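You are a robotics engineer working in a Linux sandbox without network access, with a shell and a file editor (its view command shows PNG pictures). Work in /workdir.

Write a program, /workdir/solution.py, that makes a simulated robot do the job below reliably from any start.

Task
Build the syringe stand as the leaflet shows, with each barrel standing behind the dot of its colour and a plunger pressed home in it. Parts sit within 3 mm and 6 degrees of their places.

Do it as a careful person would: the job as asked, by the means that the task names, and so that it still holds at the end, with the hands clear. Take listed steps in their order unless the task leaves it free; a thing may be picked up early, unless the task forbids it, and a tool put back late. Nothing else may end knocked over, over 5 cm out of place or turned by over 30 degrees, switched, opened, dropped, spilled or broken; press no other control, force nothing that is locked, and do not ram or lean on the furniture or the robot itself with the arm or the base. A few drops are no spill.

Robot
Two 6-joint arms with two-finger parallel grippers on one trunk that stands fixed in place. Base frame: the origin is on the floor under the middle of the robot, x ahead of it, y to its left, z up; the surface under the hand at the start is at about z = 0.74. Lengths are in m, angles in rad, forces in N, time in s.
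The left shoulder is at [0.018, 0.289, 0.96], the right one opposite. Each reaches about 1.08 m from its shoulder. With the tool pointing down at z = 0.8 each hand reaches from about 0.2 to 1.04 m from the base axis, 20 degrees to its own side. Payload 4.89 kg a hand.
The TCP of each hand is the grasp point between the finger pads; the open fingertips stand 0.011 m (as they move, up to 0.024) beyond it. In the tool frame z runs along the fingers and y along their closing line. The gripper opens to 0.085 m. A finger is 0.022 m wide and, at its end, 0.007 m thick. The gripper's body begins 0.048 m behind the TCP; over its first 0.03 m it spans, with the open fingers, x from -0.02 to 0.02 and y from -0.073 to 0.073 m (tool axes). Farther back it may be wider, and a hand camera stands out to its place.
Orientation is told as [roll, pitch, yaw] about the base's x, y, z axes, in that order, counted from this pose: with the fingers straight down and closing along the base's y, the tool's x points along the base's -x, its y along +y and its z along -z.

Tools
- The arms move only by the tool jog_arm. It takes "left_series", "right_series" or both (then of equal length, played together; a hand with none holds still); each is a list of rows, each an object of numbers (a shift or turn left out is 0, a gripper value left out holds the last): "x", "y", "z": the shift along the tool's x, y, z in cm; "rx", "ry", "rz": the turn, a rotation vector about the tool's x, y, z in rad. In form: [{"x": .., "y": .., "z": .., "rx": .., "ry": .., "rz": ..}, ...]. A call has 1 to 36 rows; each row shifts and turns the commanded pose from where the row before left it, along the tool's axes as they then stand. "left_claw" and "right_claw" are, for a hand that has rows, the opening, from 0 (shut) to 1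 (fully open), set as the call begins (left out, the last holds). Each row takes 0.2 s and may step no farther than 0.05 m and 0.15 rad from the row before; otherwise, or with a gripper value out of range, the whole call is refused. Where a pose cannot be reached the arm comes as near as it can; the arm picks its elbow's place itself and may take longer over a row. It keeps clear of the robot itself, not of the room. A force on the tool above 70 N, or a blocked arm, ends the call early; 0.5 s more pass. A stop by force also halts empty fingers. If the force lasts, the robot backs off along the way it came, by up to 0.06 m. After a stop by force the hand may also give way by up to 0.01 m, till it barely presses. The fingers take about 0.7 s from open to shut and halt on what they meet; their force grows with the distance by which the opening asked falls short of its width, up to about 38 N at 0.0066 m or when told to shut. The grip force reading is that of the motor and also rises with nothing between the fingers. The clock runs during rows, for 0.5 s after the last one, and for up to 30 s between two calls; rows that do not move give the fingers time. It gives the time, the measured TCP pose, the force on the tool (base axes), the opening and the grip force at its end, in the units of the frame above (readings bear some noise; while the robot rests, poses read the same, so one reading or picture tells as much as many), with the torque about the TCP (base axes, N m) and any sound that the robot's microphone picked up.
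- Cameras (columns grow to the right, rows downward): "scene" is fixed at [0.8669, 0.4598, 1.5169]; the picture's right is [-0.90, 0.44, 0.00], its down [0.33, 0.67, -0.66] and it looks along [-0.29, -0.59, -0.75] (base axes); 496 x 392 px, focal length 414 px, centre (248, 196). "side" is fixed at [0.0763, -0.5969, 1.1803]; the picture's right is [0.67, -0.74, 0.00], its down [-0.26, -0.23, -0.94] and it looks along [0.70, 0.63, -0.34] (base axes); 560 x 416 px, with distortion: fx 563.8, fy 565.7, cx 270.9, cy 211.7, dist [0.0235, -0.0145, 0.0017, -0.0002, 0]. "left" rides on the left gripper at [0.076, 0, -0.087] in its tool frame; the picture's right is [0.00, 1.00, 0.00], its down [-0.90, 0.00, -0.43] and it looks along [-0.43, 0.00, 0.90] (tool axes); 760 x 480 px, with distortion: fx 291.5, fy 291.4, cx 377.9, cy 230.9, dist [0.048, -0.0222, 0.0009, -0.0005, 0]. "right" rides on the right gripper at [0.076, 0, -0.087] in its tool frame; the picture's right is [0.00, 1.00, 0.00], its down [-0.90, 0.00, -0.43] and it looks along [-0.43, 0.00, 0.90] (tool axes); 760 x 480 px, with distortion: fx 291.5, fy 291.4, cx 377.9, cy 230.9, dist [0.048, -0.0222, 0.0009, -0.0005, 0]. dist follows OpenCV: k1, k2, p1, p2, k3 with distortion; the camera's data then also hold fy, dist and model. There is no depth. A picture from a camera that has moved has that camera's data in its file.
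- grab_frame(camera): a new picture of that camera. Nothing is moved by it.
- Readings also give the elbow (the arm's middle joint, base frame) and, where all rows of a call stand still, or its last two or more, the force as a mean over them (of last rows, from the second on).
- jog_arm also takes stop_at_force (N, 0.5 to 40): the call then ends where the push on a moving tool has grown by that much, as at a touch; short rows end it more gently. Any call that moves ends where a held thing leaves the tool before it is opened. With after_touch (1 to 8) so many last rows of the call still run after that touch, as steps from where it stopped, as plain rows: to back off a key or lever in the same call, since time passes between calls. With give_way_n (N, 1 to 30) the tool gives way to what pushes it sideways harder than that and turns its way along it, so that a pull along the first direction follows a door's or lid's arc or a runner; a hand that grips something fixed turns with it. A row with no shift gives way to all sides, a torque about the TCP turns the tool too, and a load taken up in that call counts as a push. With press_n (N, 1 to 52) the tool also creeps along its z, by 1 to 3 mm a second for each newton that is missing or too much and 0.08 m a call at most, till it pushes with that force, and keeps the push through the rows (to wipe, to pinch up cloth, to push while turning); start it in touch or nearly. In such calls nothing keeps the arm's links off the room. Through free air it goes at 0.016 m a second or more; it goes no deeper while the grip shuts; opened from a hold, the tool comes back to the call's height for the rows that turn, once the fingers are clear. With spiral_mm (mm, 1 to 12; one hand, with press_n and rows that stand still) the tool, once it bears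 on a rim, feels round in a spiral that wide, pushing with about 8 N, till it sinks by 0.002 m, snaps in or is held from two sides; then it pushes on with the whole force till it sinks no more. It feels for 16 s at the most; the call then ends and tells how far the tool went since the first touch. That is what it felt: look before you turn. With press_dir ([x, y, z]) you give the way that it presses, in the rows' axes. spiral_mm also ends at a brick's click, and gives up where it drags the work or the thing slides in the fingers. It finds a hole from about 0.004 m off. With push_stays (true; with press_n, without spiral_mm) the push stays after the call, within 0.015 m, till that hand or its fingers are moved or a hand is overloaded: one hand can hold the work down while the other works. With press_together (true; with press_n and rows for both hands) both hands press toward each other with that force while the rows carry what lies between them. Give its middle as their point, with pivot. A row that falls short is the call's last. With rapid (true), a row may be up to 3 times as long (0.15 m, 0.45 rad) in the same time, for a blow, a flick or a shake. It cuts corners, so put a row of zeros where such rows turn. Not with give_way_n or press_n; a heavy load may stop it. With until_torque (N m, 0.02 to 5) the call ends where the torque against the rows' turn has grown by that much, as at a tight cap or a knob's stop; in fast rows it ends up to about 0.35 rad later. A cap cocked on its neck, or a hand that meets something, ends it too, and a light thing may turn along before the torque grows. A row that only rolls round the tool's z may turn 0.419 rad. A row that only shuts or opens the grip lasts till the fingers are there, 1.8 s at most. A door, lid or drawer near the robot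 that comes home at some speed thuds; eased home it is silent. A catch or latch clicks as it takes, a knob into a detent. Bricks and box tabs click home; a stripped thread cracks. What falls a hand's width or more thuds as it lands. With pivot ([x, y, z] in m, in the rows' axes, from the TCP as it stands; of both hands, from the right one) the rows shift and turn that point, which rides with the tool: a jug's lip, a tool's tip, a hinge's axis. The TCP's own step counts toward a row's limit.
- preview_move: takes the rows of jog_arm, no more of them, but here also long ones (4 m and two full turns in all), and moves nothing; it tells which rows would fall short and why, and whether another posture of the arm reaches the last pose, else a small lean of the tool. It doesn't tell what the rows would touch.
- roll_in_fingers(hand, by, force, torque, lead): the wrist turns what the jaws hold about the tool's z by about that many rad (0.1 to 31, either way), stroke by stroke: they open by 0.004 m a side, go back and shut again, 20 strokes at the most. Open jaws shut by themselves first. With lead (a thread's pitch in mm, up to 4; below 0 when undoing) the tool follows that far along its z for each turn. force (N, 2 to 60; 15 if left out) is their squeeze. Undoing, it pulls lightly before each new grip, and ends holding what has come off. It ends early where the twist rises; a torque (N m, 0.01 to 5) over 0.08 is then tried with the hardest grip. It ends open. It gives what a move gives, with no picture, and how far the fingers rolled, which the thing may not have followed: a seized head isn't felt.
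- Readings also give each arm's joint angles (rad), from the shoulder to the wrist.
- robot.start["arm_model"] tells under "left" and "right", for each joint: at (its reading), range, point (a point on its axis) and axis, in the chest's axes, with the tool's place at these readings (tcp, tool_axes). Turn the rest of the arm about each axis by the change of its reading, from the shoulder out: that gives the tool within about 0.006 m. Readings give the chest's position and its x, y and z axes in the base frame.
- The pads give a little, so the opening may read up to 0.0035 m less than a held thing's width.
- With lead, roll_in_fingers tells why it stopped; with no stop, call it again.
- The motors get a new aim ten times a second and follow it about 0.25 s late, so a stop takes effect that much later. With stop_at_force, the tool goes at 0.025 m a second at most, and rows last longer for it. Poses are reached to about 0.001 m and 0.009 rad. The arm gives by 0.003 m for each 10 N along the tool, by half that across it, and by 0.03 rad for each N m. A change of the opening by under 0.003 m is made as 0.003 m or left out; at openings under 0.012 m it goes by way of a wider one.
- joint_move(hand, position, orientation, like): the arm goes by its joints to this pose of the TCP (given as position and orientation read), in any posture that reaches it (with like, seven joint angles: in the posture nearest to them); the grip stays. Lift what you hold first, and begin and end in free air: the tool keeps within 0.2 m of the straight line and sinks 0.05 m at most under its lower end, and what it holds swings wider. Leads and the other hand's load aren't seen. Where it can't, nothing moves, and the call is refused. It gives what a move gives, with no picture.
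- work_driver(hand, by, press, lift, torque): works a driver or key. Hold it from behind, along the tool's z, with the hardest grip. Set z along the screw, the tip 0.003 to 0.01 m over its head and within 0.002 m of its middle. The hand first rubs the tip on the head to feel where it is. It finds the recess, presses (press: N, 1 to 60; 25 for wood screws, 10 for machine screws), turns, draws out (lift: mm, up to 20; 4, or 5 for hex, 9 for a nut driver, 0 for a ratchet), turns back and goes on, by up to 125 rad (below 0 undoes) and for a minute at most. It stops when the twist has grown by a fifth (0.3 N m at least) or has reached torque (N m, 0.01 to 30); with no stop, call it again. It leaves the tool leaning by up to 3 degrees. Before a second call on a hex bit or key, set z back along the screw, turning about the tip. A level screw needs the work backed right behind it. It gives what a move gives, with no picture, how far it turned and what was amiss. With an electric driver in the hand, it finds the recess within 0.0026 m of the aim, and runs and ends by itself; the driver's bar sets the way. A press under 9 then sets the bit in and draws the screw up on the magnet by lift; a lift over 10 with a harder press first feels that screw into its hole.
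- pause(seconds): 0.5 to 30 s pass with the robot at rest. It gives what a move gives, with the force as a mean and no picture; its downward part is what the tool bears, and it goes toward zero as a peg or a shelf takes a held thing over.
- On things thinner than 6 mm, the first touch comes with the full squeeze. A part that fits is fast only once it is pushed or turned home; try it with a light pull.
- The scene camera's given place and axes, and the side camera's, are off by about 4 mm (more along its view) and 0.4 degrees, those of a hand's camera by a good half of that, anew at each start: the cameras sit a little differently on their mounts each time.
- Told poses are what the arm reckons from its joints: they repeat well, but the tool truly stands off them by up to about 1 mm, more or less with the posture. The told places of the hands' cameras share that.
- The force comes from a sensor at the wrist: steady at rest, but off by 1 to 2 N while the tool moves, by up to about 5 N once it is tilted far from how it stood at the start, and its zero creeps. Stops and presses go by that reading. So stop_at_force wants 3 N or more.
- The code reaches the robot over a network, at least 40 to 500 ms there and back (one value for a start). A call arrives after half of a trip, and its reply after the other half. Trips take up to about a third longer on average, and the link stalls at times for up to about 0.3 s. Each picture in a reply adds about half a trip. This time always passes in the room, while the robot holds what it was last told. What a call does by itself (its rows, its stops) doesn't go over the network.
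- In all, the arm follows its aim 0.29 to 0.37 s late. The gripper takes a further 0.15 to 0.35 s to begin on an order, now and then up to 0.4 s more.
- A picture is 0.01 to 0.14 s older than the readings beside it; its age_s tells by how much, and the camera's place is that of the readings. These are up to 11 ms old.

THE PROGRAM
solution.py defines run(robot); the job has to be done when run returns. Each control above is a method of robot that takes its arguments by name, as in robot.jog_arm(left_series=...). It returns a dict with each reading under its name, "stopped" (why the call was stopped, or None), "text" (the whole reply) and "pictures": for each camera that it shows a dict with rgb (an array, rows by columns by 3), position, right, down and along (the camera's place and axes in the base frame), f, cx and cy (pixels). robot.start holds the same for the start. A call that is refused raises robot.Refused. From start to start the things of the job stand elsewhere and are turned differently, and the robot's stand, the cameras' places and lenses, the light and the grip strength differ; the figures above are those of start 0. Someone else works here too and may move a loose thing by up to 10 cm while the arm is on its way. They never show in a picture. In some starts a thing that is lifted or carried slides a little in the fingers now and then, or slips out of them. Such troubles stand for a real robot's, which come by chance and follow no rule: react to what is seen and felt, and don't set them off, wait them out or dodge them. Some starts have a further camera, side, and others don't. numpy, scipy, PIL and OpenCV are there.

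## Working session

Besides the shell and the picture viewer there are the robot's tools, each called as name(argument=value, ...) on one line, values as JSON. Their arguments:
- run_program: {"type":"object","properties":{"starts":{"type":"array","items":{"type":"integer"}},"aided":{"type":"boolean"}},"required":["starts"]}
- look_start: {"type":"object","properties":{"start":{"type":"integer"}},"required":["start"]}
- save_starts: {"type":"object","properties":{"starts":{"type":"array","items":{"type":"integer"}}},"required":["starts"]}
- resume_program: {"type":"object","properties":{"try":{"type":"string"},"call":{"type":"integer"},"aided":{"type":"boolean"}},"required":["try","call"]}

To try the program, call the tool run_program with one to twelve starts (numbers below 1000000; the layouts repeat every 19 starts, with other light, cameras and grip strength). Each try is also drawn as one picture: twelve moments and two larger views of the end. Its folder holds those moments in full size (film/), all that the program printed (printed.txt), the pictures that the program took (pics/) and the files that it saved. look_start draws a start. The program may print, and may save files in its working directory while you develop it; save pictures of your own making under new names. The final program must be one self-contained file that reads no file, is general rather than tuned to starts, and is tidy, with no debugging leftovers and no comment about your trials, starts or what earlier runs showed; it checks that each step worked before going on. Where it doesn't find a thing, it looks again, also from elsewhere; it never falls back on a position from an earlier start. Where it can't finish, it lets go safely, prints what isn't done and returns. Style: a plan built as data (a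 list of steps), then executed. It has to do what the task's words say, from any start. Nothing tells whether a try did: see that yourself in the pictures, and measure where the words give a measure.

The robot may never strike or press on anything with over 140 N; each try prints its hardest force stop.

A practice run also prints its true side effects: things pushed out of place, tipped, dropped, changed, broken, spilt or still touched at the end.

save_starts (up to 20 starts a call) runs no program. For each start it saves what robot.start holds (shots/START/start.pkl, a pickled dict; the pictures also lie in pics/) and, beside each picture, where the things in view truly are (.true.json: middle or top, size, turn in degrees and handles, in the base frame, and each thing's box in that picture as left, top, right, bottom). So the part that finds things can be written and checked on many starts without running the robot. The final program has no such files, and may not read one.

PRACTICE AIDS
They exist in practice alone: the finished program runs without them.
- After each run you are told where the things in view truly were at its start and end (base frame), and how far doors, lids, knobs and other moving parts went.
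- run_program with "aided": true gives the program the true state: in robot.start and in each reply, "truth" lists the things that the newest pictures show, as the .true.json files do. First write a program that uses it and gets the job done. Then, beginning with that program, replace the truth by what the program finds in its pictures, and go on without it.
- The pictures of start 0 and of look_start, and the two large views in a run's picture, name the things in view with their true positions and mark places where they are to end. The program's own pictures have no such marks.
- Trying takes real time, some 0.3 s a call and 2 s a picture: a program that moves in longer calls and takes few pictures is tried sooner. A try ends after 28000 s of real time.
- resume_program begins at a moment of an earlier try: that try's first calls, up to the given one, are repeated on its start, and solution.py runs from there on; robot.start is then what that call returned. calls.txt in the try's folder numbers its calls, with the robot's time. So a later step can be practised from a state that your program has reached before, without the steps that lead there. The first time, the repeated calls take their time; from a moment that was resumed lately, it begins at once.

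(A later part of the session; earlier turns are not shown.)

run_program(starts=[0,1,12,2], aided=true)

```text
start 0: the program ran to its end; ended at 2859 s after 981 calls; force stops 0; side effects: none; picture: runs/018_start0/film.png
truly, at the start (base frame, m): syringe stand base middle [0.749, -0.083, 0.758], turned -78.0 degrees; stand post middle [0.626, 0.181, 0.797], turned -63.0 degrees; stand post middle [0.697, -0.341, 0.797], turned -66.0 degrees; stand rail middle [0.583, -0.148, 0.757], turned -85.0 degrees; syringe barrel middle [0.756, -0.341, 0.805], turned 24.0 degrees; syringe barrel middle [0.707, 0.251, 0.805], turned -63.0 degrees; syringe barrel middle [0.781, -0.275, 0.805], turned -66.0 degrees; syringe barrel middle [0.685, 0.184, 0.805], turned 27.0 degrees; syringe plunger middle [0.802, -0.32, 0.794], turned -66.0 degrees; syringe plunger middle [0.73, 0.207, 0.794], turned -63.0 degrees; syringe plunger middle [0.736, -0.296, 0.794], turned -66.0 degrees; syringe plunger middle [0.663, 0.228, 0.794], turned -63.0 degrees; drying block middle [0.672, 0.205, 0.758], turned -63.0 degrees; rail rest middle [0.583, -0.148, 0.746], turned -85.0 degrees; drying block middle [0.744, -0.319, 0.758], turned -66.0 degrees
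truly, at the end (base frame, m): syringe stand base middle [0.749, -0.083, 0.758], turned -78.0 degrees; stand post middle [0.736, 0.029, 0.797], turned -63.0 degrees; stand post middle [0.782, -0.191, 0.797], turned -79.0 degrees; stand rail middle [0.759, -0.081, 0.823], turned -78.0 degrees; syringe barrel middle [0.745, -0.014, 0.805], turned 98.0 degrees; syringe barrel middle [0.754, -0.058, 0.805], turned -76.0 degrees; syringe barrel middle [0.559, -0.519, 0.749], turned 60.0 degrees; syringe barrel middle [0.774, -0.149, 0.805], turned -80.0 degrees; syringe plunger middle [0.774, -0.149, 0.83], turned -6.0 degrees; syringe plunger middle [0.745, -0.014, 0.83], turned -101.0 degrees; syringe plunger middle [0.736, -0.296, 0.794], turned -66.0 degrees; syringe plunger middle [0.754, -0.058, 0.83], turned -99.0 degrees; rail rest middle [0.585, -0.148, 0.746], turned -85.0 degrees; drying block middle [0.672, 0.205, 0.758], turned -63.0 degrees
p on the blue barrel has room.
Setback while trying to build in the blue barrel: no grip on the blue barrel has room.
Setback while trying to build in the blue barrel: no grip on the blue barrel has room.
Setback while trying to build in the blue barrel: no grip on the blue barrel has room.
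Setback while trying to build in the blue barrel: no grip on the blue barrel has room.
Setback while trying to inspect the base: the yellow barrel is not where it was.
Setback while trying to build in the yellow barrel: no grip on the yellow barrel has room.
Setback while trying to build in the yellow barrel: no grip on the yellow barrel has room.
Setback while trying to build in the yellow barrel: no grip on the yellow barrel has room.
Setback while trying to build in the yellow barrel: no grip on the yellow barrel has room.
Setback while trying to build in the yellow barrel: no grip on the yellow barrel has room.
Setback while trying to build in the yellow barrel: no grip on the yellow barrel has room.
Setback while trying to build in the yellow barrel: no grip on the yellow barrel has room.
Setback while trying to build in the yellow barrel: no grip on the yellow barrel has room.
Setback while trying to inspect the base: the plunger is not where it was.
Setback while trying to look round: the left hand has no place to look from.
Setback while trying to inspect the base: the plunger is not where it was.
Setback while trying to look round: the left hand has no place to look from.
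Setback while trying to inspect the base: the plunger is not where it was.
Setback while trying to look round: the left hand has no place to look from.
Setback while trying to inspect the base: the plunger is not where it was.
Setback while trying to look round: the left hand has no place to look from.
Setback while trying to inspect the base: the plunger is not where it was.
Setback while trying to look round: the left hand has no place to look from.
Setback while trying to inspect the base: the red barrel is not where it was.
Not done: build in the blue barrel, build in the yellow barrel, build in the green barrel, square the blue barrel, square the yellow barrel, square the green barrel, build in the plunger, build in the plunger, build in the plunger, press the plunger, press the plunger, press the plunger, inspect the base, square the blue barrel, square the yellow barrel, square the green barrel.
VERDICT False po0.7 po0.6 ra0.2 ba0.9/-4 ba0.7/2 ba46.4/2 ba1.2/-2 pl0.8 pl0.5 pl46.4 pl1.1

start 1: the program ran to its end; ended at 3410 s after 1369 calls; force stops 0; side effects: none; picture: runs/018_start1/film.png
truly, at the start (base frame, m): syringe stand base middle [0.819, 0.071, 0.758], turned -73.0 degrees; stand post middle [0.683, 0.337, 0.797], turned -96.0 degrees; stand post middle [0.737, -0.172, 0.797], turned -76.0 degrees; stand rail middle [0.622, 0.051, 0.757], turned -105.0 degrees; syringe barrel middle [0.795, -0.182, 0.805], turned 14.0 degrees; syringe barrel middle [0.789, 0.351, 0.805], turned -96.0 degrees; syringe barrel middle [0.831, -0.122, 0.805], turned -76.0 degrees; syringe barrel middle [0.734, 0.306, 0.805], turned -6.0 degrees; syringe plunger middle [0.844, -0.17, 0.794], turned -76.0 degrees; syringe plunger middle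 [0.784, 0.301, 0.794], turned -96.0 degrees; syringe plunger middle [0.783, -0.134, 0.794], turned -76.0 degrees; syringe plunger middle [0.739, 0.356, 0.794], turned -96.0 degrees; drying block middle [0.735, 0.331, 0.758], turned -96.0 degrees; drying block middle [0.787, -0.159, 0.758], turned -76.0 degrees; rail rest middle [0.622, 0.051, 0.746], turned -105.0 degrees; syringe leaflet middle [1.019, 0.135, 0.873], turned -89.0 degrees
truly, at the end (base frame, m): syringe stand base middle [0.819, 0.071, 0.758], turned -73.0 degrees; stand post middle [0.795, 0.181, 0.797], turned -90.0 degrees; stand post middle [0.861, -0.033, 0.797], turned -99.0 degrees; stand rail middle [0.828, 0.074, 0.823], turned -73.0 degrees; syringe barrel middle [0.808, 0.14, 0.805], turned 108.0 degrees; syringe barrel middle [0.821, 0.096, 0.805], turned -71.0 degrees; syringe barrel middle [0.835, 0.052, 0.805], turned -71.0 degrees; syringe barrel middle [0.849, 0.009, 0.805], turned -74.0 degrees; syringe plunger middle [0.849, 0.009, 0.83], turned -48.0 degrees; syringe plunger middle [0.808, 0.14, 0.83], turned -106.0 degrees; syringe plunger middle [0.835, 0.052, 0.83], turned -61.0 degrees; syringe plunger middle [0.821, 0.096, 0.83], turned -95.0 degrees
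uild in the yellow barrel: no grip on the yellow barrel has room.
Setback while trying to build in the yellow barrel: no grip on the yellow barrel has room.
Setback while trying to build in the yellow barrel: no grip on the yellow barrel has room.
Setback while trying to build in the yellow barrel: no grip on the yellow barrel has room.
Setback while trying to build in the yellow barrel: no grip on the yellow barrel has room.
Setback while trying to build in the yellow barrel: no grip on the yellow barrel has room.
Setback while trying to build in the yellow barrel: no grip on the yellow barrel has room.
Setback while trying to build in the yellow barrel: no grip on the yellow barrel has room.
Setback while trying to inspect the base: the plunger is not where it was.
Setback while trying to look round: the right hand has no place to look from.
Setback while trying to inspect the base: the red barrel is not where it was.
Setback while trying to build in the red barrel: no grip on the red barrel has room.
Setback while trying to build in the red barrel: no grip on the red barrel has room.
Setback while trying to build in the red barrel: no grip on the red barrel has room.
Setback while trying to build in the red barrel: no grip on the red barrel has room.
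Setback while trying to build in the red barrel: no grip on the red barrel has room.
Setback while trying to build in the red barrel: no grip on the red barrel has room.
Setback while trying to build in the red barrel: no grip on the red barrel has room.
Setback while trying to build in the red barrel: no grip on the red barrel has room.
Setback while trying to inspect the base: the plunger is not where it was.
Setback while trying to look round: the left hand has no place to look from.
Setback while trying to inspect the base: the plunger is not where it was.
Setback while trying to look round: the left hand has no place to look from.
Not done: build in the red barrel, build in the blue barrel, build in the green barrel, build in the yellow barrel, square the red barrel, square the blue barrel, square the green barrel, square the yellow barrel, build in the plunger, build in the plunger, build in the plunger, build in the plunger, press the plunger, press the plunger, press the plunger, press the plunger, inspect the base, square the red barrel, square the blue barrel, square the green barrel, square the yellow barrel.
VERDICT True po0.9 po0.4 ra0.6 ba0.6/1 ba1.0/2 ba0.6/2 ba1.2/-1 pl0.5 pl0.9 pl0.4 pl1.1

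start 12: the program ran to its end; ended at 476 s after 190 calls; force stops 0; side effects: none; picture: runs/018_start12/film.png
truly, at the start (base frame, m): syringe stand base middle [0.921, 0.019, 0.758], turned -84.0 degrees; stand post middle [0.822, 0.278, 0.797], turned -97.0 degrees; stand post middle [0.819, -0.25, 0.797], turned -92.0 degrees; stand rail middle [0.767, -0.037, 0.757], turned -62.0 degrees; syringe barrel middle [0.872, -0.276, 0.805], turned -2.0 degrees; syringe barrel middle [0.928, 0.29, 0.805], turned -97.0 degrees; syringe barrel middle [0.923, -0.228, 0.805], turned -92.0 degrees; syringe barrel middle [0.872, 0.246, 0.805], turned -7.0 degrees; syringe plunger middle [0.922, -0.278, 0.794], turned -92.0 degrees; syringe plunger middle [0.922, 0.24, 0.794], turned -97.0 degrees; syringe plunger middle [0.873, -0.226, 0.794], turned -92.0 degrees; syringe plunger middle [0.879, 0.296, 0.794], turned -97.0 degrees; drying block middle [0.874, 0.271, 0.758], turned -97.0 degrees; drying block middle [0.871, -0.251, 0.758], turned -92.0 degrees; rail rest middle [0.767, -0.037, 0.746], turned -62.0 degrees
truly, at the end (base frame, m): syringe stand base middle [0.921, 0.019, 0.758], turned -84.0 degrees; stand post middle [0.919, 0.131, 0.797], turned -84.0 degrees; stand post middle [0.942, -0.091, 0.797], turned -84.0 degrees; stand rail middle [0.806, 0.495, 0.745], turned 29.0 degrees; syringe barrel middle [0.872, -0.276, 0.805], turned -2.0 degrees; syringe barrel middle [0.928, 0.29, 0.805], turned -97.0 degrees; syringe barrel middle [0.923, -0.228, 0.805], turned -92.0 degrees; syringe barrel middle [0.872, 0.246, 0.805], turned -7.0 degrees; syringe plunger middle [0.922, -0.278, 0.794], turned -92.0 degrees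; syringe plunger middle [0.922, 0.24, 0.794], turned -97.0 degrees; syringe plunger middle [0.873, -0.226, 0.794], turned -92.0 degrees; syringe plunger middle [0.878, 0.296, 0.794], turned -97.0 degrees
Setback while trying to build in the rail: the base is not where it was.
Setback while trying to build in the rail: the base is not where it was.
Setback while trying to build in the rail: the base is not where it was.
Setback while trying to build in the rail: no grip on the rail has room.
Setback while trying to build in the rail: no grip on the rail has room.
Setback while trying to build in the rail: no grip on the rail has room.
Setback while trying to build in the rail: no grip on the rail has room.
Setback while trying to build in the rail: no grip on the rail has room.
Not done: build in the rail, build in the blue barrel, build in the red barrel, build in the yellow barrel, build in the green barrel, inspect the base, square the blue barrel, square the red barrel, square the yellow barrel, square the green barrel, build in the plunger, build in the plunger, build in the plunger, build in the plunger, press the plunger, press the plunger, press the plunger, press the plunger, inspect the base, square the blue barrel, square the red barrel, square the yellow barrel, square the green barrel.
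VERDICT False po0.6 po0.8 ra497.3 ba165.6/77 ba210.8/77 ba225.4/-8 ba180.1/-8 pl155.6 pl200.5 pl234.0 pl192.5

start 2: the program ran to its end; ended at 2035 s after 783 calls; force stops 0; side effects: none; picture: runs/018_start2/film.png
truly, at the start (base frame, m): syringe stand base middle [0.826, 0.055, 0.758], turned -75.0 degrees; stand post middle [0.626, 0.28, 0.797], turned -79.0 degrees; stand post middle [0.72, -0.18, 0.797], turned -116.0 degrees; stand rail middle [0.626, 0.055, 0.757], turned -82.0 degrees; syringe barrel middle [0.757, -0.227, 0.805], turned -26.0 degrees; syringe barrel middle [0.723, 0.325, 0.805], turned -79.0 degrees; syringe barrel middle [0.824, -0.204, 0.805], turned -116.0 degrees; syringe barrel middle [0.684, 0.266, 0.805], turned 11.0 degrees; syringe plunger middle [0.802, -0.249, 0.794], turned -116.0 degrees; syringe plunger middle [0.733, 0.276, 0.794], turned -79.0 degrees; syringe plunger middle [0.78, -0.182, 0.794], turned -116.0 degrees; syringe plunger middle [0.674, 0.315, 0.794], turned -79.0 degrees; drying block middle [0.767, -0.203, 0.758], turned -116.0 degrees; drying block middle [0.677, 0.29, 0.758], turned -79.0 degrees; rail rest middle [0.626, 0.055, 0.746], turned -82.0 degrees
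truly, at the end (base frame, m): syringe stand base middle [0.826, 0.055, 0.758], turned -75.0 degrees; stand post middle [0.808, 0.166, 0.797], turned -76.0 degrees; stand post middle [0.864, -0.051, 0.797], turned -106.0 degrees; stand rail middle [0.836, 0.058, 0.823], turned -76.0 degrees; syringe barrel middle [0.819, 0.125, 0.805], turned -74.0 degrees; syringe barrel middle [0.83, 0.08, 0.805], turned -75.0 degrees; syringe barrel middle [0.842, 0.036, 0.805], turned -76.0 degrees; syringe barrel middle [0.854, -0.009, 0.805], turned -77.0 degrees; syringe plunger middle [0.854, -0.009, 0.83], turned -110.0 degrees; syringe plunger middle [0.819, 0.125, 0.83], turned -87.0 degrees; syringe plunger middle [0.842, 0.036, 0.83], turned -91.0 degrees; syringe plunger middle [0.83, 0.08, 0.83], turned -65.0 degrees; drying block middle [0.677, 0.29, 0.758], turned -79.0 degrees
was.
Setback while trying to build in the yellow barrel: no grip on the yellow barrel has room.
Setback while trying to build in the yellow barrel: no grip on the yellow barrel has room.
Setback while trying to build in the yellow barrel: no grip on the yellow barrel has room.
Setback while trying to build in the yellow barrel: no grip on the yellow barrel has room.
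Setback while trying to build in the yellow barrel: no grip on the yellow barrel has room.
Setback while trying to build in the yellow barrel: no grip on the yellow barrel has room.
Setback while trying to build in the yellow barrel: no grip on the yellow barrel has room.
Setback while trying to build in the yellow barrel: no grip on the yellow barrel has room.
Setback while trying to inspect the base: the green barrel is not where it was.
Setback while trying to inspect the base: the plunger is not where it was.
Setback while trying to look round: the left hand has no place to look from.
Setback while trying to inspect the base: the red barrel is not where it was.
Setback while trying to build in the red barrel: no grip on the red barrel has room.
Setback while trying to build in the red barrel: no grip on the red barrel has room.
Setback while trying to build in the red barrel: no grip on the red barrel has room.
Setback while trying to build in the red barrel: no grip on the red barrel has room.
Setback while trying to build in the red barrel: no grip on the red barrel has room.
Setback while trying to build in the red barrel: no grip on the red barrel has room.
Setback while trying to build in the red barrel: no grip on the red barrel has room.
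Setback while trying to build in the red barrel: no grip on the red barrel has room.
Setback while trying to inspect the base: the green barrel is not where it was.
Setback while trying to inspect the base: the plunger is not where it was.
Setback while trying to look round: the left hand has no place to look from.
Setback while trying to inspect the base: the green barrel is not where it was.
Not done: build in the red barrel, build in the blue barrel, build in the yellow barrel, square the red barrel, square the blue barrel, square the yellow barrel, build in the plunger, build in the plunger, build in the plunger, press the plunger, press the plunger, press the plunger, inspect the base, square the red barrel, square the blue barrel, square the yellow barrel.
VERDICT True po1.4 po0.8 ra0.5 ba1.5/1 ba0.6/0 ba0.9/-1 ba0.7/-2 pl1.4 pl0.4 pl0.8 pl0.5
```

```bash
cd /workdir; ls dev dev/src runs | head -120; wc -l dev/src/*
```

```text
dev:
aided_job.py
build.sh
data.py
e1.py
e2.py
e3.py
e4.py
e5.py
e6.py
ecommon.py
ed.py
geo.py
hooks.py
lg.sh
lib0.py
load.py
shots.py
src
t_cal.py
t_col.py
t_dim.py
t_hand.py
t_lay.py
t_plan.py
t_res.py
t_search.py
t_x.py
truth.py
x1.py
x2.py
x3.py
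xcommon.py

dev/src:
10_geometry.py
20_shapes.py
30_planning.py
40_camera.py
45_fit.py
50_search.py
60_hand.py
70_workplace.py
80_job.py
90_plan.py

runs:
002_start0
003_start12
004_start0
005_start0
006_start0
007_start0
008_start0
009_start0
010_start0
011_start0
011_start1
011_start2
011_start3
012_start1
014_start10
014_start11
014_start12
014_start13
014_start4
014_start5
014_start6
014_start7
014_start8
014_start9
015_start0
015_start1
015_start12
016_start0
016_start1
016_start12
017_start0
017_start1
017_start12
018_start0
018_start1
018_start12
018_start2
  106 dev/src/10_geometry.py
  231 dev/src/20_shapes.py
  179 dev/src/30_planning.py
  103 dev/src/40_camera.py
  130 dev/src/45_fit.py
  176 dev/src/50_search.py
  117 dev/src/60_hand.py
  335 dev/src/70_workplace.py
  304 dev/src/80_job.py
   66 dev/src/90_plan.py
 1747 total
```

```bash
cd /workdir; cat dev/src/00* dev/src/10_geometry.py dev/src/20_shapes.py 2>/dev/null
```

```text
"""Builds the syringe stand: two posts, the rail, four barrels and four plungers.

The hand cameras find the things by colour and then fit models of their edges. Grips are chosen by a search over
tilts and directions of the hand that weighs the room round it and the reach of the arm.
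Lengths are in m, angles in rad, forces in N; poses are 4 x 4 matrices.
"""
import itertools
from dataclasses import dataclass, field
from functools import cached_property, lru_cache

import cv2
import numpy as np
from scipy.spatial.transform import Rotation

# ---------------------------------------------------------------------------------------------------- poses

UP = np.array([0.0, 0.0, 1.0])
FINGERS_DOWN = np.diag([-1.0, 1.0, -1.0])
DEG = np.pi / 180


def frame(position=(0, 0, 0), axes=np.eye(3)):
    pose = np.eye(4)
    pose[:3, :3], pose[:3, 3] = axes, position
    return pose


def level(x, y, z, yaw=0.0):
    c, s = np.cos(yaw), np.sin(yaw)
    return frame((x, y, z), [[c, -s, 0], [s, c, 0], [0, 0, 1]])


def nudge(change):
    """The pose for a shift (first three numbers) and a rotation vector (last three)."""
    return frame(change[:3], Rotation.from_rotvec(change[3:]).as_matrix())


def inverse(pose):
    return frame(-pose[:3, :3].T @ pose[:3, 3], pose[:3, :3].T)


def carry(pose, points):
    return np.asarray(points) @ pose[:3, :3].T + pose[:3, 3]


def shifted(pose, by):
    return frame(pose[:3, 3] + by, pose[:3, :3])


def raised(pose, by):
    return shifted(pose, UP * by)


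def backed(pose, by):
    return shifted(pose, -pose[:3, 2] * by)


def yaw_of(pose):
    return np.arctan2(pose[1, 0], pose[0, 0])


def lean_of(pose):
    return np.arccos(np.clip(pose[2, 2], -1, 1))


def wrap(angle, period=2 * np.pi):
    return (angle + period / 2) % period - period / 2


def apart(a, b):
    return np.linalg.norm(a[:3, 3] - b[:3, 3])


def turn_between(a, b):
    return np.arccos(np.clip((np.trace(a[:3, :3].T @ b[:3, :3]) - 1) / 2, -1, 1))


def tool_pose(position, angles):
    return frame(position, Rotation.from_euler("xyz", angles).as_matrix() @ FINGERS_DOWN)


def tool_angles(pose):
    return Rotation.from_matrix(pose[:3, :3] @ FINGERS_DOWN).as_euler("xyz")


def aimed(point, tilt, heading, ahead):
    """The tool leans by tilt toward the heading, and the point lies so far ahead of the TCP."""
    return backed(tool_pose(point, (0, -tilt, heading)), ahead)


def between(a, b, step, turn):
    """Poses from a (left out) to b; the wrist never turns through its rear, where its joint ends."""
    start, end = tool_angles(a), tool_angles(b)
    count = max(1, int(np.ceil(max(apart(a, b) / step, np.abs(end - start).sum() / turn) - 1e-6)))
    return [tool_pose(a[:3, 3] + (b[:3, 3] - a[:3, 3]) * k, start + (end - start) * k)
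            for k in np.arange(1, count + 1) / count]


def along(corners, step, turn):
    return [pose for a, b in zip(corners, corners[1:]) for pose in between(a, b, step, turn)]


def spaced(low, high, step):
    return np.linspace(low, high, max(2, int(np.ceil((high - low) / step)) + 1))


# ---------------------------------------------------------------------------------------------------- the kit

TABLE = 0.74
CLEAR_HEIGHT = TABLE + 0.16         # above all parts, wherever they stand
SLAB = 0.036                        # height of the base and of the drying blocks
HOLE_ROW, DOT_ROW, DOT_RADIUS = 0.010, -0.0237, 0.0077
POST_HOLES = (-0.112, 0.112)
BARREL_HOLES = (-0.069, -0.023, 0.023, 0.069)
COLOURS = ("red", "yellow", "green", "blue")
REST_HEIGHT = 0.012
LEAFLET_LEAN = 25 * DEG

# Height of each part's foot over the table once it is built in.
SEATED = {"post": 0.026, "rail": 0.078, "barrel": 0.007, "plunger": 0.040}
# The places in a drying block: kind, x, y, height of the foot, turn.
BLOCK_SLOTS = (("post", 0.0, -0.052, 0.026, 0.0),
               ("barrel", 0.025, 0.002, 0.007, 90 * DEG), ("barrel", -0.025, 0.052, 0.007, 0.0),
               ("plunger", -0.025, 0.002, 0.004, 0.0), ("plunger", 0.025, 0.052, 0.004, 0.0))


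@dataclass(frozen=True, eq=False)
class Solid:
    """A box, or a drum round its z axis that may be oval and may widen toward its top."""
    pose: np.ndarray
    half: np.ndarray
    round: bool = False
    flare: float = 1.0


def box(x, y, z):
    low, high = np.array([x, y, z], float).T
    return Solid(frame((low + high) / 2), (high - low) / 2)


def drum(low, high, radius, across=None, flare=1.0):
    return Solid(frame((0, 0, (low + high) / 2)), np.array([radius, across or radius, (high - low) / 2]), True, flare)


def leaflet_face(width=0.42, length=0.292):
    foot = nudge([0, 0, 0, -LEAFLET_LEAN, 0, 0])
    return Solid(foot @ frame((0, 0.001, length / 2)), np.array([width / 2, 0.001, length / 2]))


SOLIDS = {
    "base": [box((-0.13, 0.13), (-0.0425, 0.0425), (0, SLAB))],
    "block": [box((-0.0475, 0.0475), (-0.0725, 0.0725), (0, SLAB))],
    "rail": [box((-0.127, 0.127), (-0.017, 0.017), (0, 0.010))],
    "rest": [box((x - 0.006, x + 0.006), (-0.03, 0.03), (0, REST_HEIGHT)) for x in (-0.092, 0.092)]
            + [box((-0.086, 0.086), (-0.006, 0.006), (0, 0.004))],
    "leaflet": [leaflet_face()],
    "post": [drum(0, 0.010, 0.0048), drum(0.010, 0.052, 0.0088), drum(0.052, 0.0611, 0.0048)],
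    "barrel": [drum(0, 0.020, 0.0007, flare=4), drum(0.020, 0.030, 0.0047), drum(0.030, 0.1133, 0.0081),
               drum(0.1133, 0.1152, 0.0168, 0.0104)],
    "plunger": [drum(0, 0.008, 0.0068), box((-0.0065, 0.0065), (-0.0007, 0.0007), (0.008, 0.098)),
                box((-0.0007, 0.0007), (-0.0065, 0.0065), (0.008, 0.098)), drum(0.0982, 0.1007, 0.0095)],
}
LENGTH = {"post": 0.0615, "rail": 0.010, "barrel": 0.115, "plunger": 0.1005}
GRIP_WIDTH = {"post": 0.018, "rail": 0.034, "barrel": 0.0174, "plunger": 0.0127}
FLANGE_WIDTH = 0.0208
# Circles on top faces (holes, dots, the bore): x, y, z, radius.
RINGS = {
    "base": [(x, DOT_ROW, SLAB, DOT_RADIUS) for x in BARREL_HOLES],
    "block": [(x, y, SLAB, 0.0078 if kind == "plunger" else 0.0056) for kind, x, y, _, _ in BLOCK_SLOTS],
    "rail": [(x, 0, 0.010, 0.0097) for x in BARREL_HOLES] + [(x, 0, 0.010, 0.006) for x in POST_HOLES],
    "barrel": [(0, 0, 0.115, 0.0078)],
}


def placed_solids(kind, pose):
    return [Solid(pose @ s.pose, s.half, s.round, s.flare) for s in SOLIDS[kind]]


@dataclass(eq=False)
class Thing:
    """Its place is counted from its holder (a block, the base, a barrel, a hand), or else from the robot."""
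    kind: str
    place: np.ndarray
    holder: object = None
    colour: str = ""
    stands: list = field(default_factory=list)      # the holders and places that it may have dropped into

    @property
    def pose(self):
        return self.holder.pose @ self.place if self.holder else self.place

    @property
    def middle(self):
        return carry(self.pose, LENGTH.get(self.kind, SLAB) / 2 * UP)

    @property
    def name(self):
        return f"{self.colour} {self.kind}".strip()

    @property
    def tone(self):
        """What colour it is found by; the rest is found by the rail on it."""
        return self.colour or ("rail" if self.kind == "rest" else self.kind)

    @property
    def solids(self):
        return placed_solids(self.kind, self.pose)

    def put(self, pose, holder):
        place = inverse(holder.pose) @ pose if holder else pose
        self.holder, self.place = holder, frame(place[:3, 3], Rotation.from_matrix(place[:3, :3]).as_matrix())

    def rides_on(self, other):
        return self is other or self.holder is other or (isinstance(self.holder, Thing) and self.holder.rides_on(other))


@lru_cache(None)
def skin(kind):
    """Points on the surface of a thing, for telling how near the hand comes."""
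    points = []
    for solid in SOLIDS[kind]:
        a, b, c = solid.half
        if solid.round:
            turns = np.linspace(0, 2 * np.pi, 20 if c < 0.002 else 10, endpoint=False)
            grid = [(a * np.cos(t), b * np.sin(t), z) for t in turns for z in spaced(-c, c, 0.008)] + [(0, 0, c)]
        else:
            step = {"leaflet": 0.015, "rail": 0.005}.get(kind, 0.008)
            grid = itertools.product(spaced(-a, a, step), spaced(-b, b, step),
                                     spaced(-c, c, step) if c > SLAB else [c])
        points.append(carry(solid.pose, list(grid)))
    return np.vstack(points)


# ---------------------------------------------------------------------------------------------------- the hand's shape

FULL_OPENING = 0.0853
FINGERTIP = 0.024                   # beyond the TCP, with the jaws nearly shut


def link(start, end, half_width, half_thickness):
    """A bar between two points (y, z) of the tool's middle plane."""
    (y0, z0), (y1, z1) = start, end
    pose = nudge([0, (y0 + y1) / 2, (z0 + z1) / 2, np.arctan2(y0 - y1, z1 - z0), 0, 0])
    return Solid(pose, np.array([half_width, half_thickness, np.hypot(y1 - y0, z1 - z0) / 2 + half_thickness * 0.8]))


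@lru_cache(64)
def hand_solids(opening):
    """The half of the gripper on the side of +y, in the tool frame; the other half mirrors it."""
    pad = opening / 2
    swing = pad - 0.0057
    joint = (0.0132 + swing, -0.0775 + np.sqrt(0.0575 ** 2 - swing ** 2))
    z = joint[1] + 0.0335
    crank = 0.67 - 0.8 * opening / FULL_OPENING
    return [box((-0.011, 0.011), (pad, pad + 0.008), (z - 0.0265, z + 0.011)),
            box((-0.0075, 0.0075), (pad + 0.006, pad + 0.0135), (z - 0.03, z + 0.005)),
            box((-0.0135, 0.0135), (pad + 0.002, pad + 0.030), (z - 0.046, z - 0.030)),
            link((0.0132, -0.0775), joint, 0.0185, 0.006),
            link((0.0306 + 0.0318 * np.cos(crank), -0.0835 + 0.0318 * np.sin(crank)), (pad + 0.0255, z - 0.039),
                 0.0145, 0.0065),
            box((-0.015, 0.015), (0, 0.024), (-0.075, -0.048)),
            box((-0.015, 0.015), (0, 0.056), (-0.098, -0.062)),
            box((-0.038, 0.038), (0, 0.038), (-0.30, -0.095)),
            box((-0.056, -0.03), (0, 0.014), (-0.12, -0.08)),
            Solid(nudge([0.082, 0, -0.0995, 0, -25.5 * DEG, 0]), np.array([0.0135, 0.0135, 0.0125])),
            box((0.035, 0.07), (0, 0.006), (-0.13, -0.105))]


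def gripper_solids(pose, opening):
    """The fingers and the palm, which the hand's own camera sees."""
    return [Solid(pose @ level(0, 0, 0, turn) @ half.pose, half.half)
            for half in hand_solids(round(opening, 3))[:7] for turn in (0, np.pi)]


def rod_solid(start, end, radius):
    axes = Rotation.align_vectors([end - start], [UP])[0].as_matrix()
    return Solid(frame((start + end) / 2, axes), np.array([radius, radius, np.linalg.norm(end - start) / 2]), True)


def box_gap(points, solids):
    """The least distance from the points to the boxes round the solids; below zero inside."""
    if not len(points):
        return np.inf
    poses, halves = np.array([s.pose for s in solids]), np.array([s.half for s in solids])
    beyond = np.abs((points[None] - poses[:, None, :3, 3]) @ poses[:, :3, :3]) - halves[:, None]
    return (np.linalg.norm(np.maximum(beyond, 0), axis=2) + np.minimum(beyond.max(axis=2), 0)).min()


def lowest(pose, solids):
    return min((pose @ s.pose)[2, 3] - np.abs((pose @ s.pose)[2, :3]) @ s.half for s in solids)


def rod_gap(points, start, end):
    along = np.clip((points - start) @ (end - start) / ((end - start) @ (end - start)), 0, 1)
    return np.linalg.norm(points - start - along[:, None] * (end - start), axis=1).min()


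class Arm:
    """The build of one arm: how far it reaches and where its wrist and forearm then lie."""

    def __init__(self, model, chest):
        point, axis = np.array(model["point"]) + chest, np.array(model["axis"])
        across = axis[1]
        in_plane = point - np.outer(point @ across, across)
        self.shoulder = point[0]
        self.upper, self.fore = np.linalg.norm(in_plane[3] - in_plane[1]), np.linalg.norm(in_plane[4] - in_plane[3])
        self.aside = (point[5] - point[0]) @ across
        self.wrist = abs((point[6] - point[5]) @ axis[5])
        self.tool = abs((np.array(model["tcp"]) + chest - point[5]) @ axis[6])

    def posture(self, pose):
        """The reach to spare at this tool pose (below zero: out of reach), and the links as (start, end, radius)."""
        centre = pose[:3, 3] - self.tool * pose[:3, 2]
        out = centre - self.shoulder
        distance = np.hypot(out[0], out[1])
        if distance < 0.24:
            return -1.0, []
        heading = np.arctan2(out[1], out[0]) - np.arcsin(self.aside / distance)
        across = np.array([-np.sin(heading), np.cos(heading), 0])
        forward = np.cross(pose[:3, 2], across)
        twist = wrap(tool_angles(pose)[2] - heading)
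        if np.linalg.norm(forward) < 0.45 or abs(twist) > 160 * DEG:
            return -1.0, []
        forward /= np.linalg.norm(forward)
        bend = centre - self.wrist * forward
        end = bend - self.aside * across
        span = np.linalg.norm(end - self.shoulder)
        spare = min(self.upper + self.fore - span, span - 0.25)
        if spare < 0:
            return spare, []
        line = (end - self.shoulder) / span
        foot = (self.upper ** 2 - self.fore ** 2 + span ** 2) / (2 * span)
        elbow = self.shoulder + foot * line + np.sqrt(max(self.upper ** 2 - foot ** 2, 0)) * np.cross(line, across)
        return spare, [(centre + 0.02 * forward, bend - 0.02 * forward, 0.045),
                       (bend, end - 0.15 * self.aside * across, 0.045), (end, elbow, 0.045)]
```

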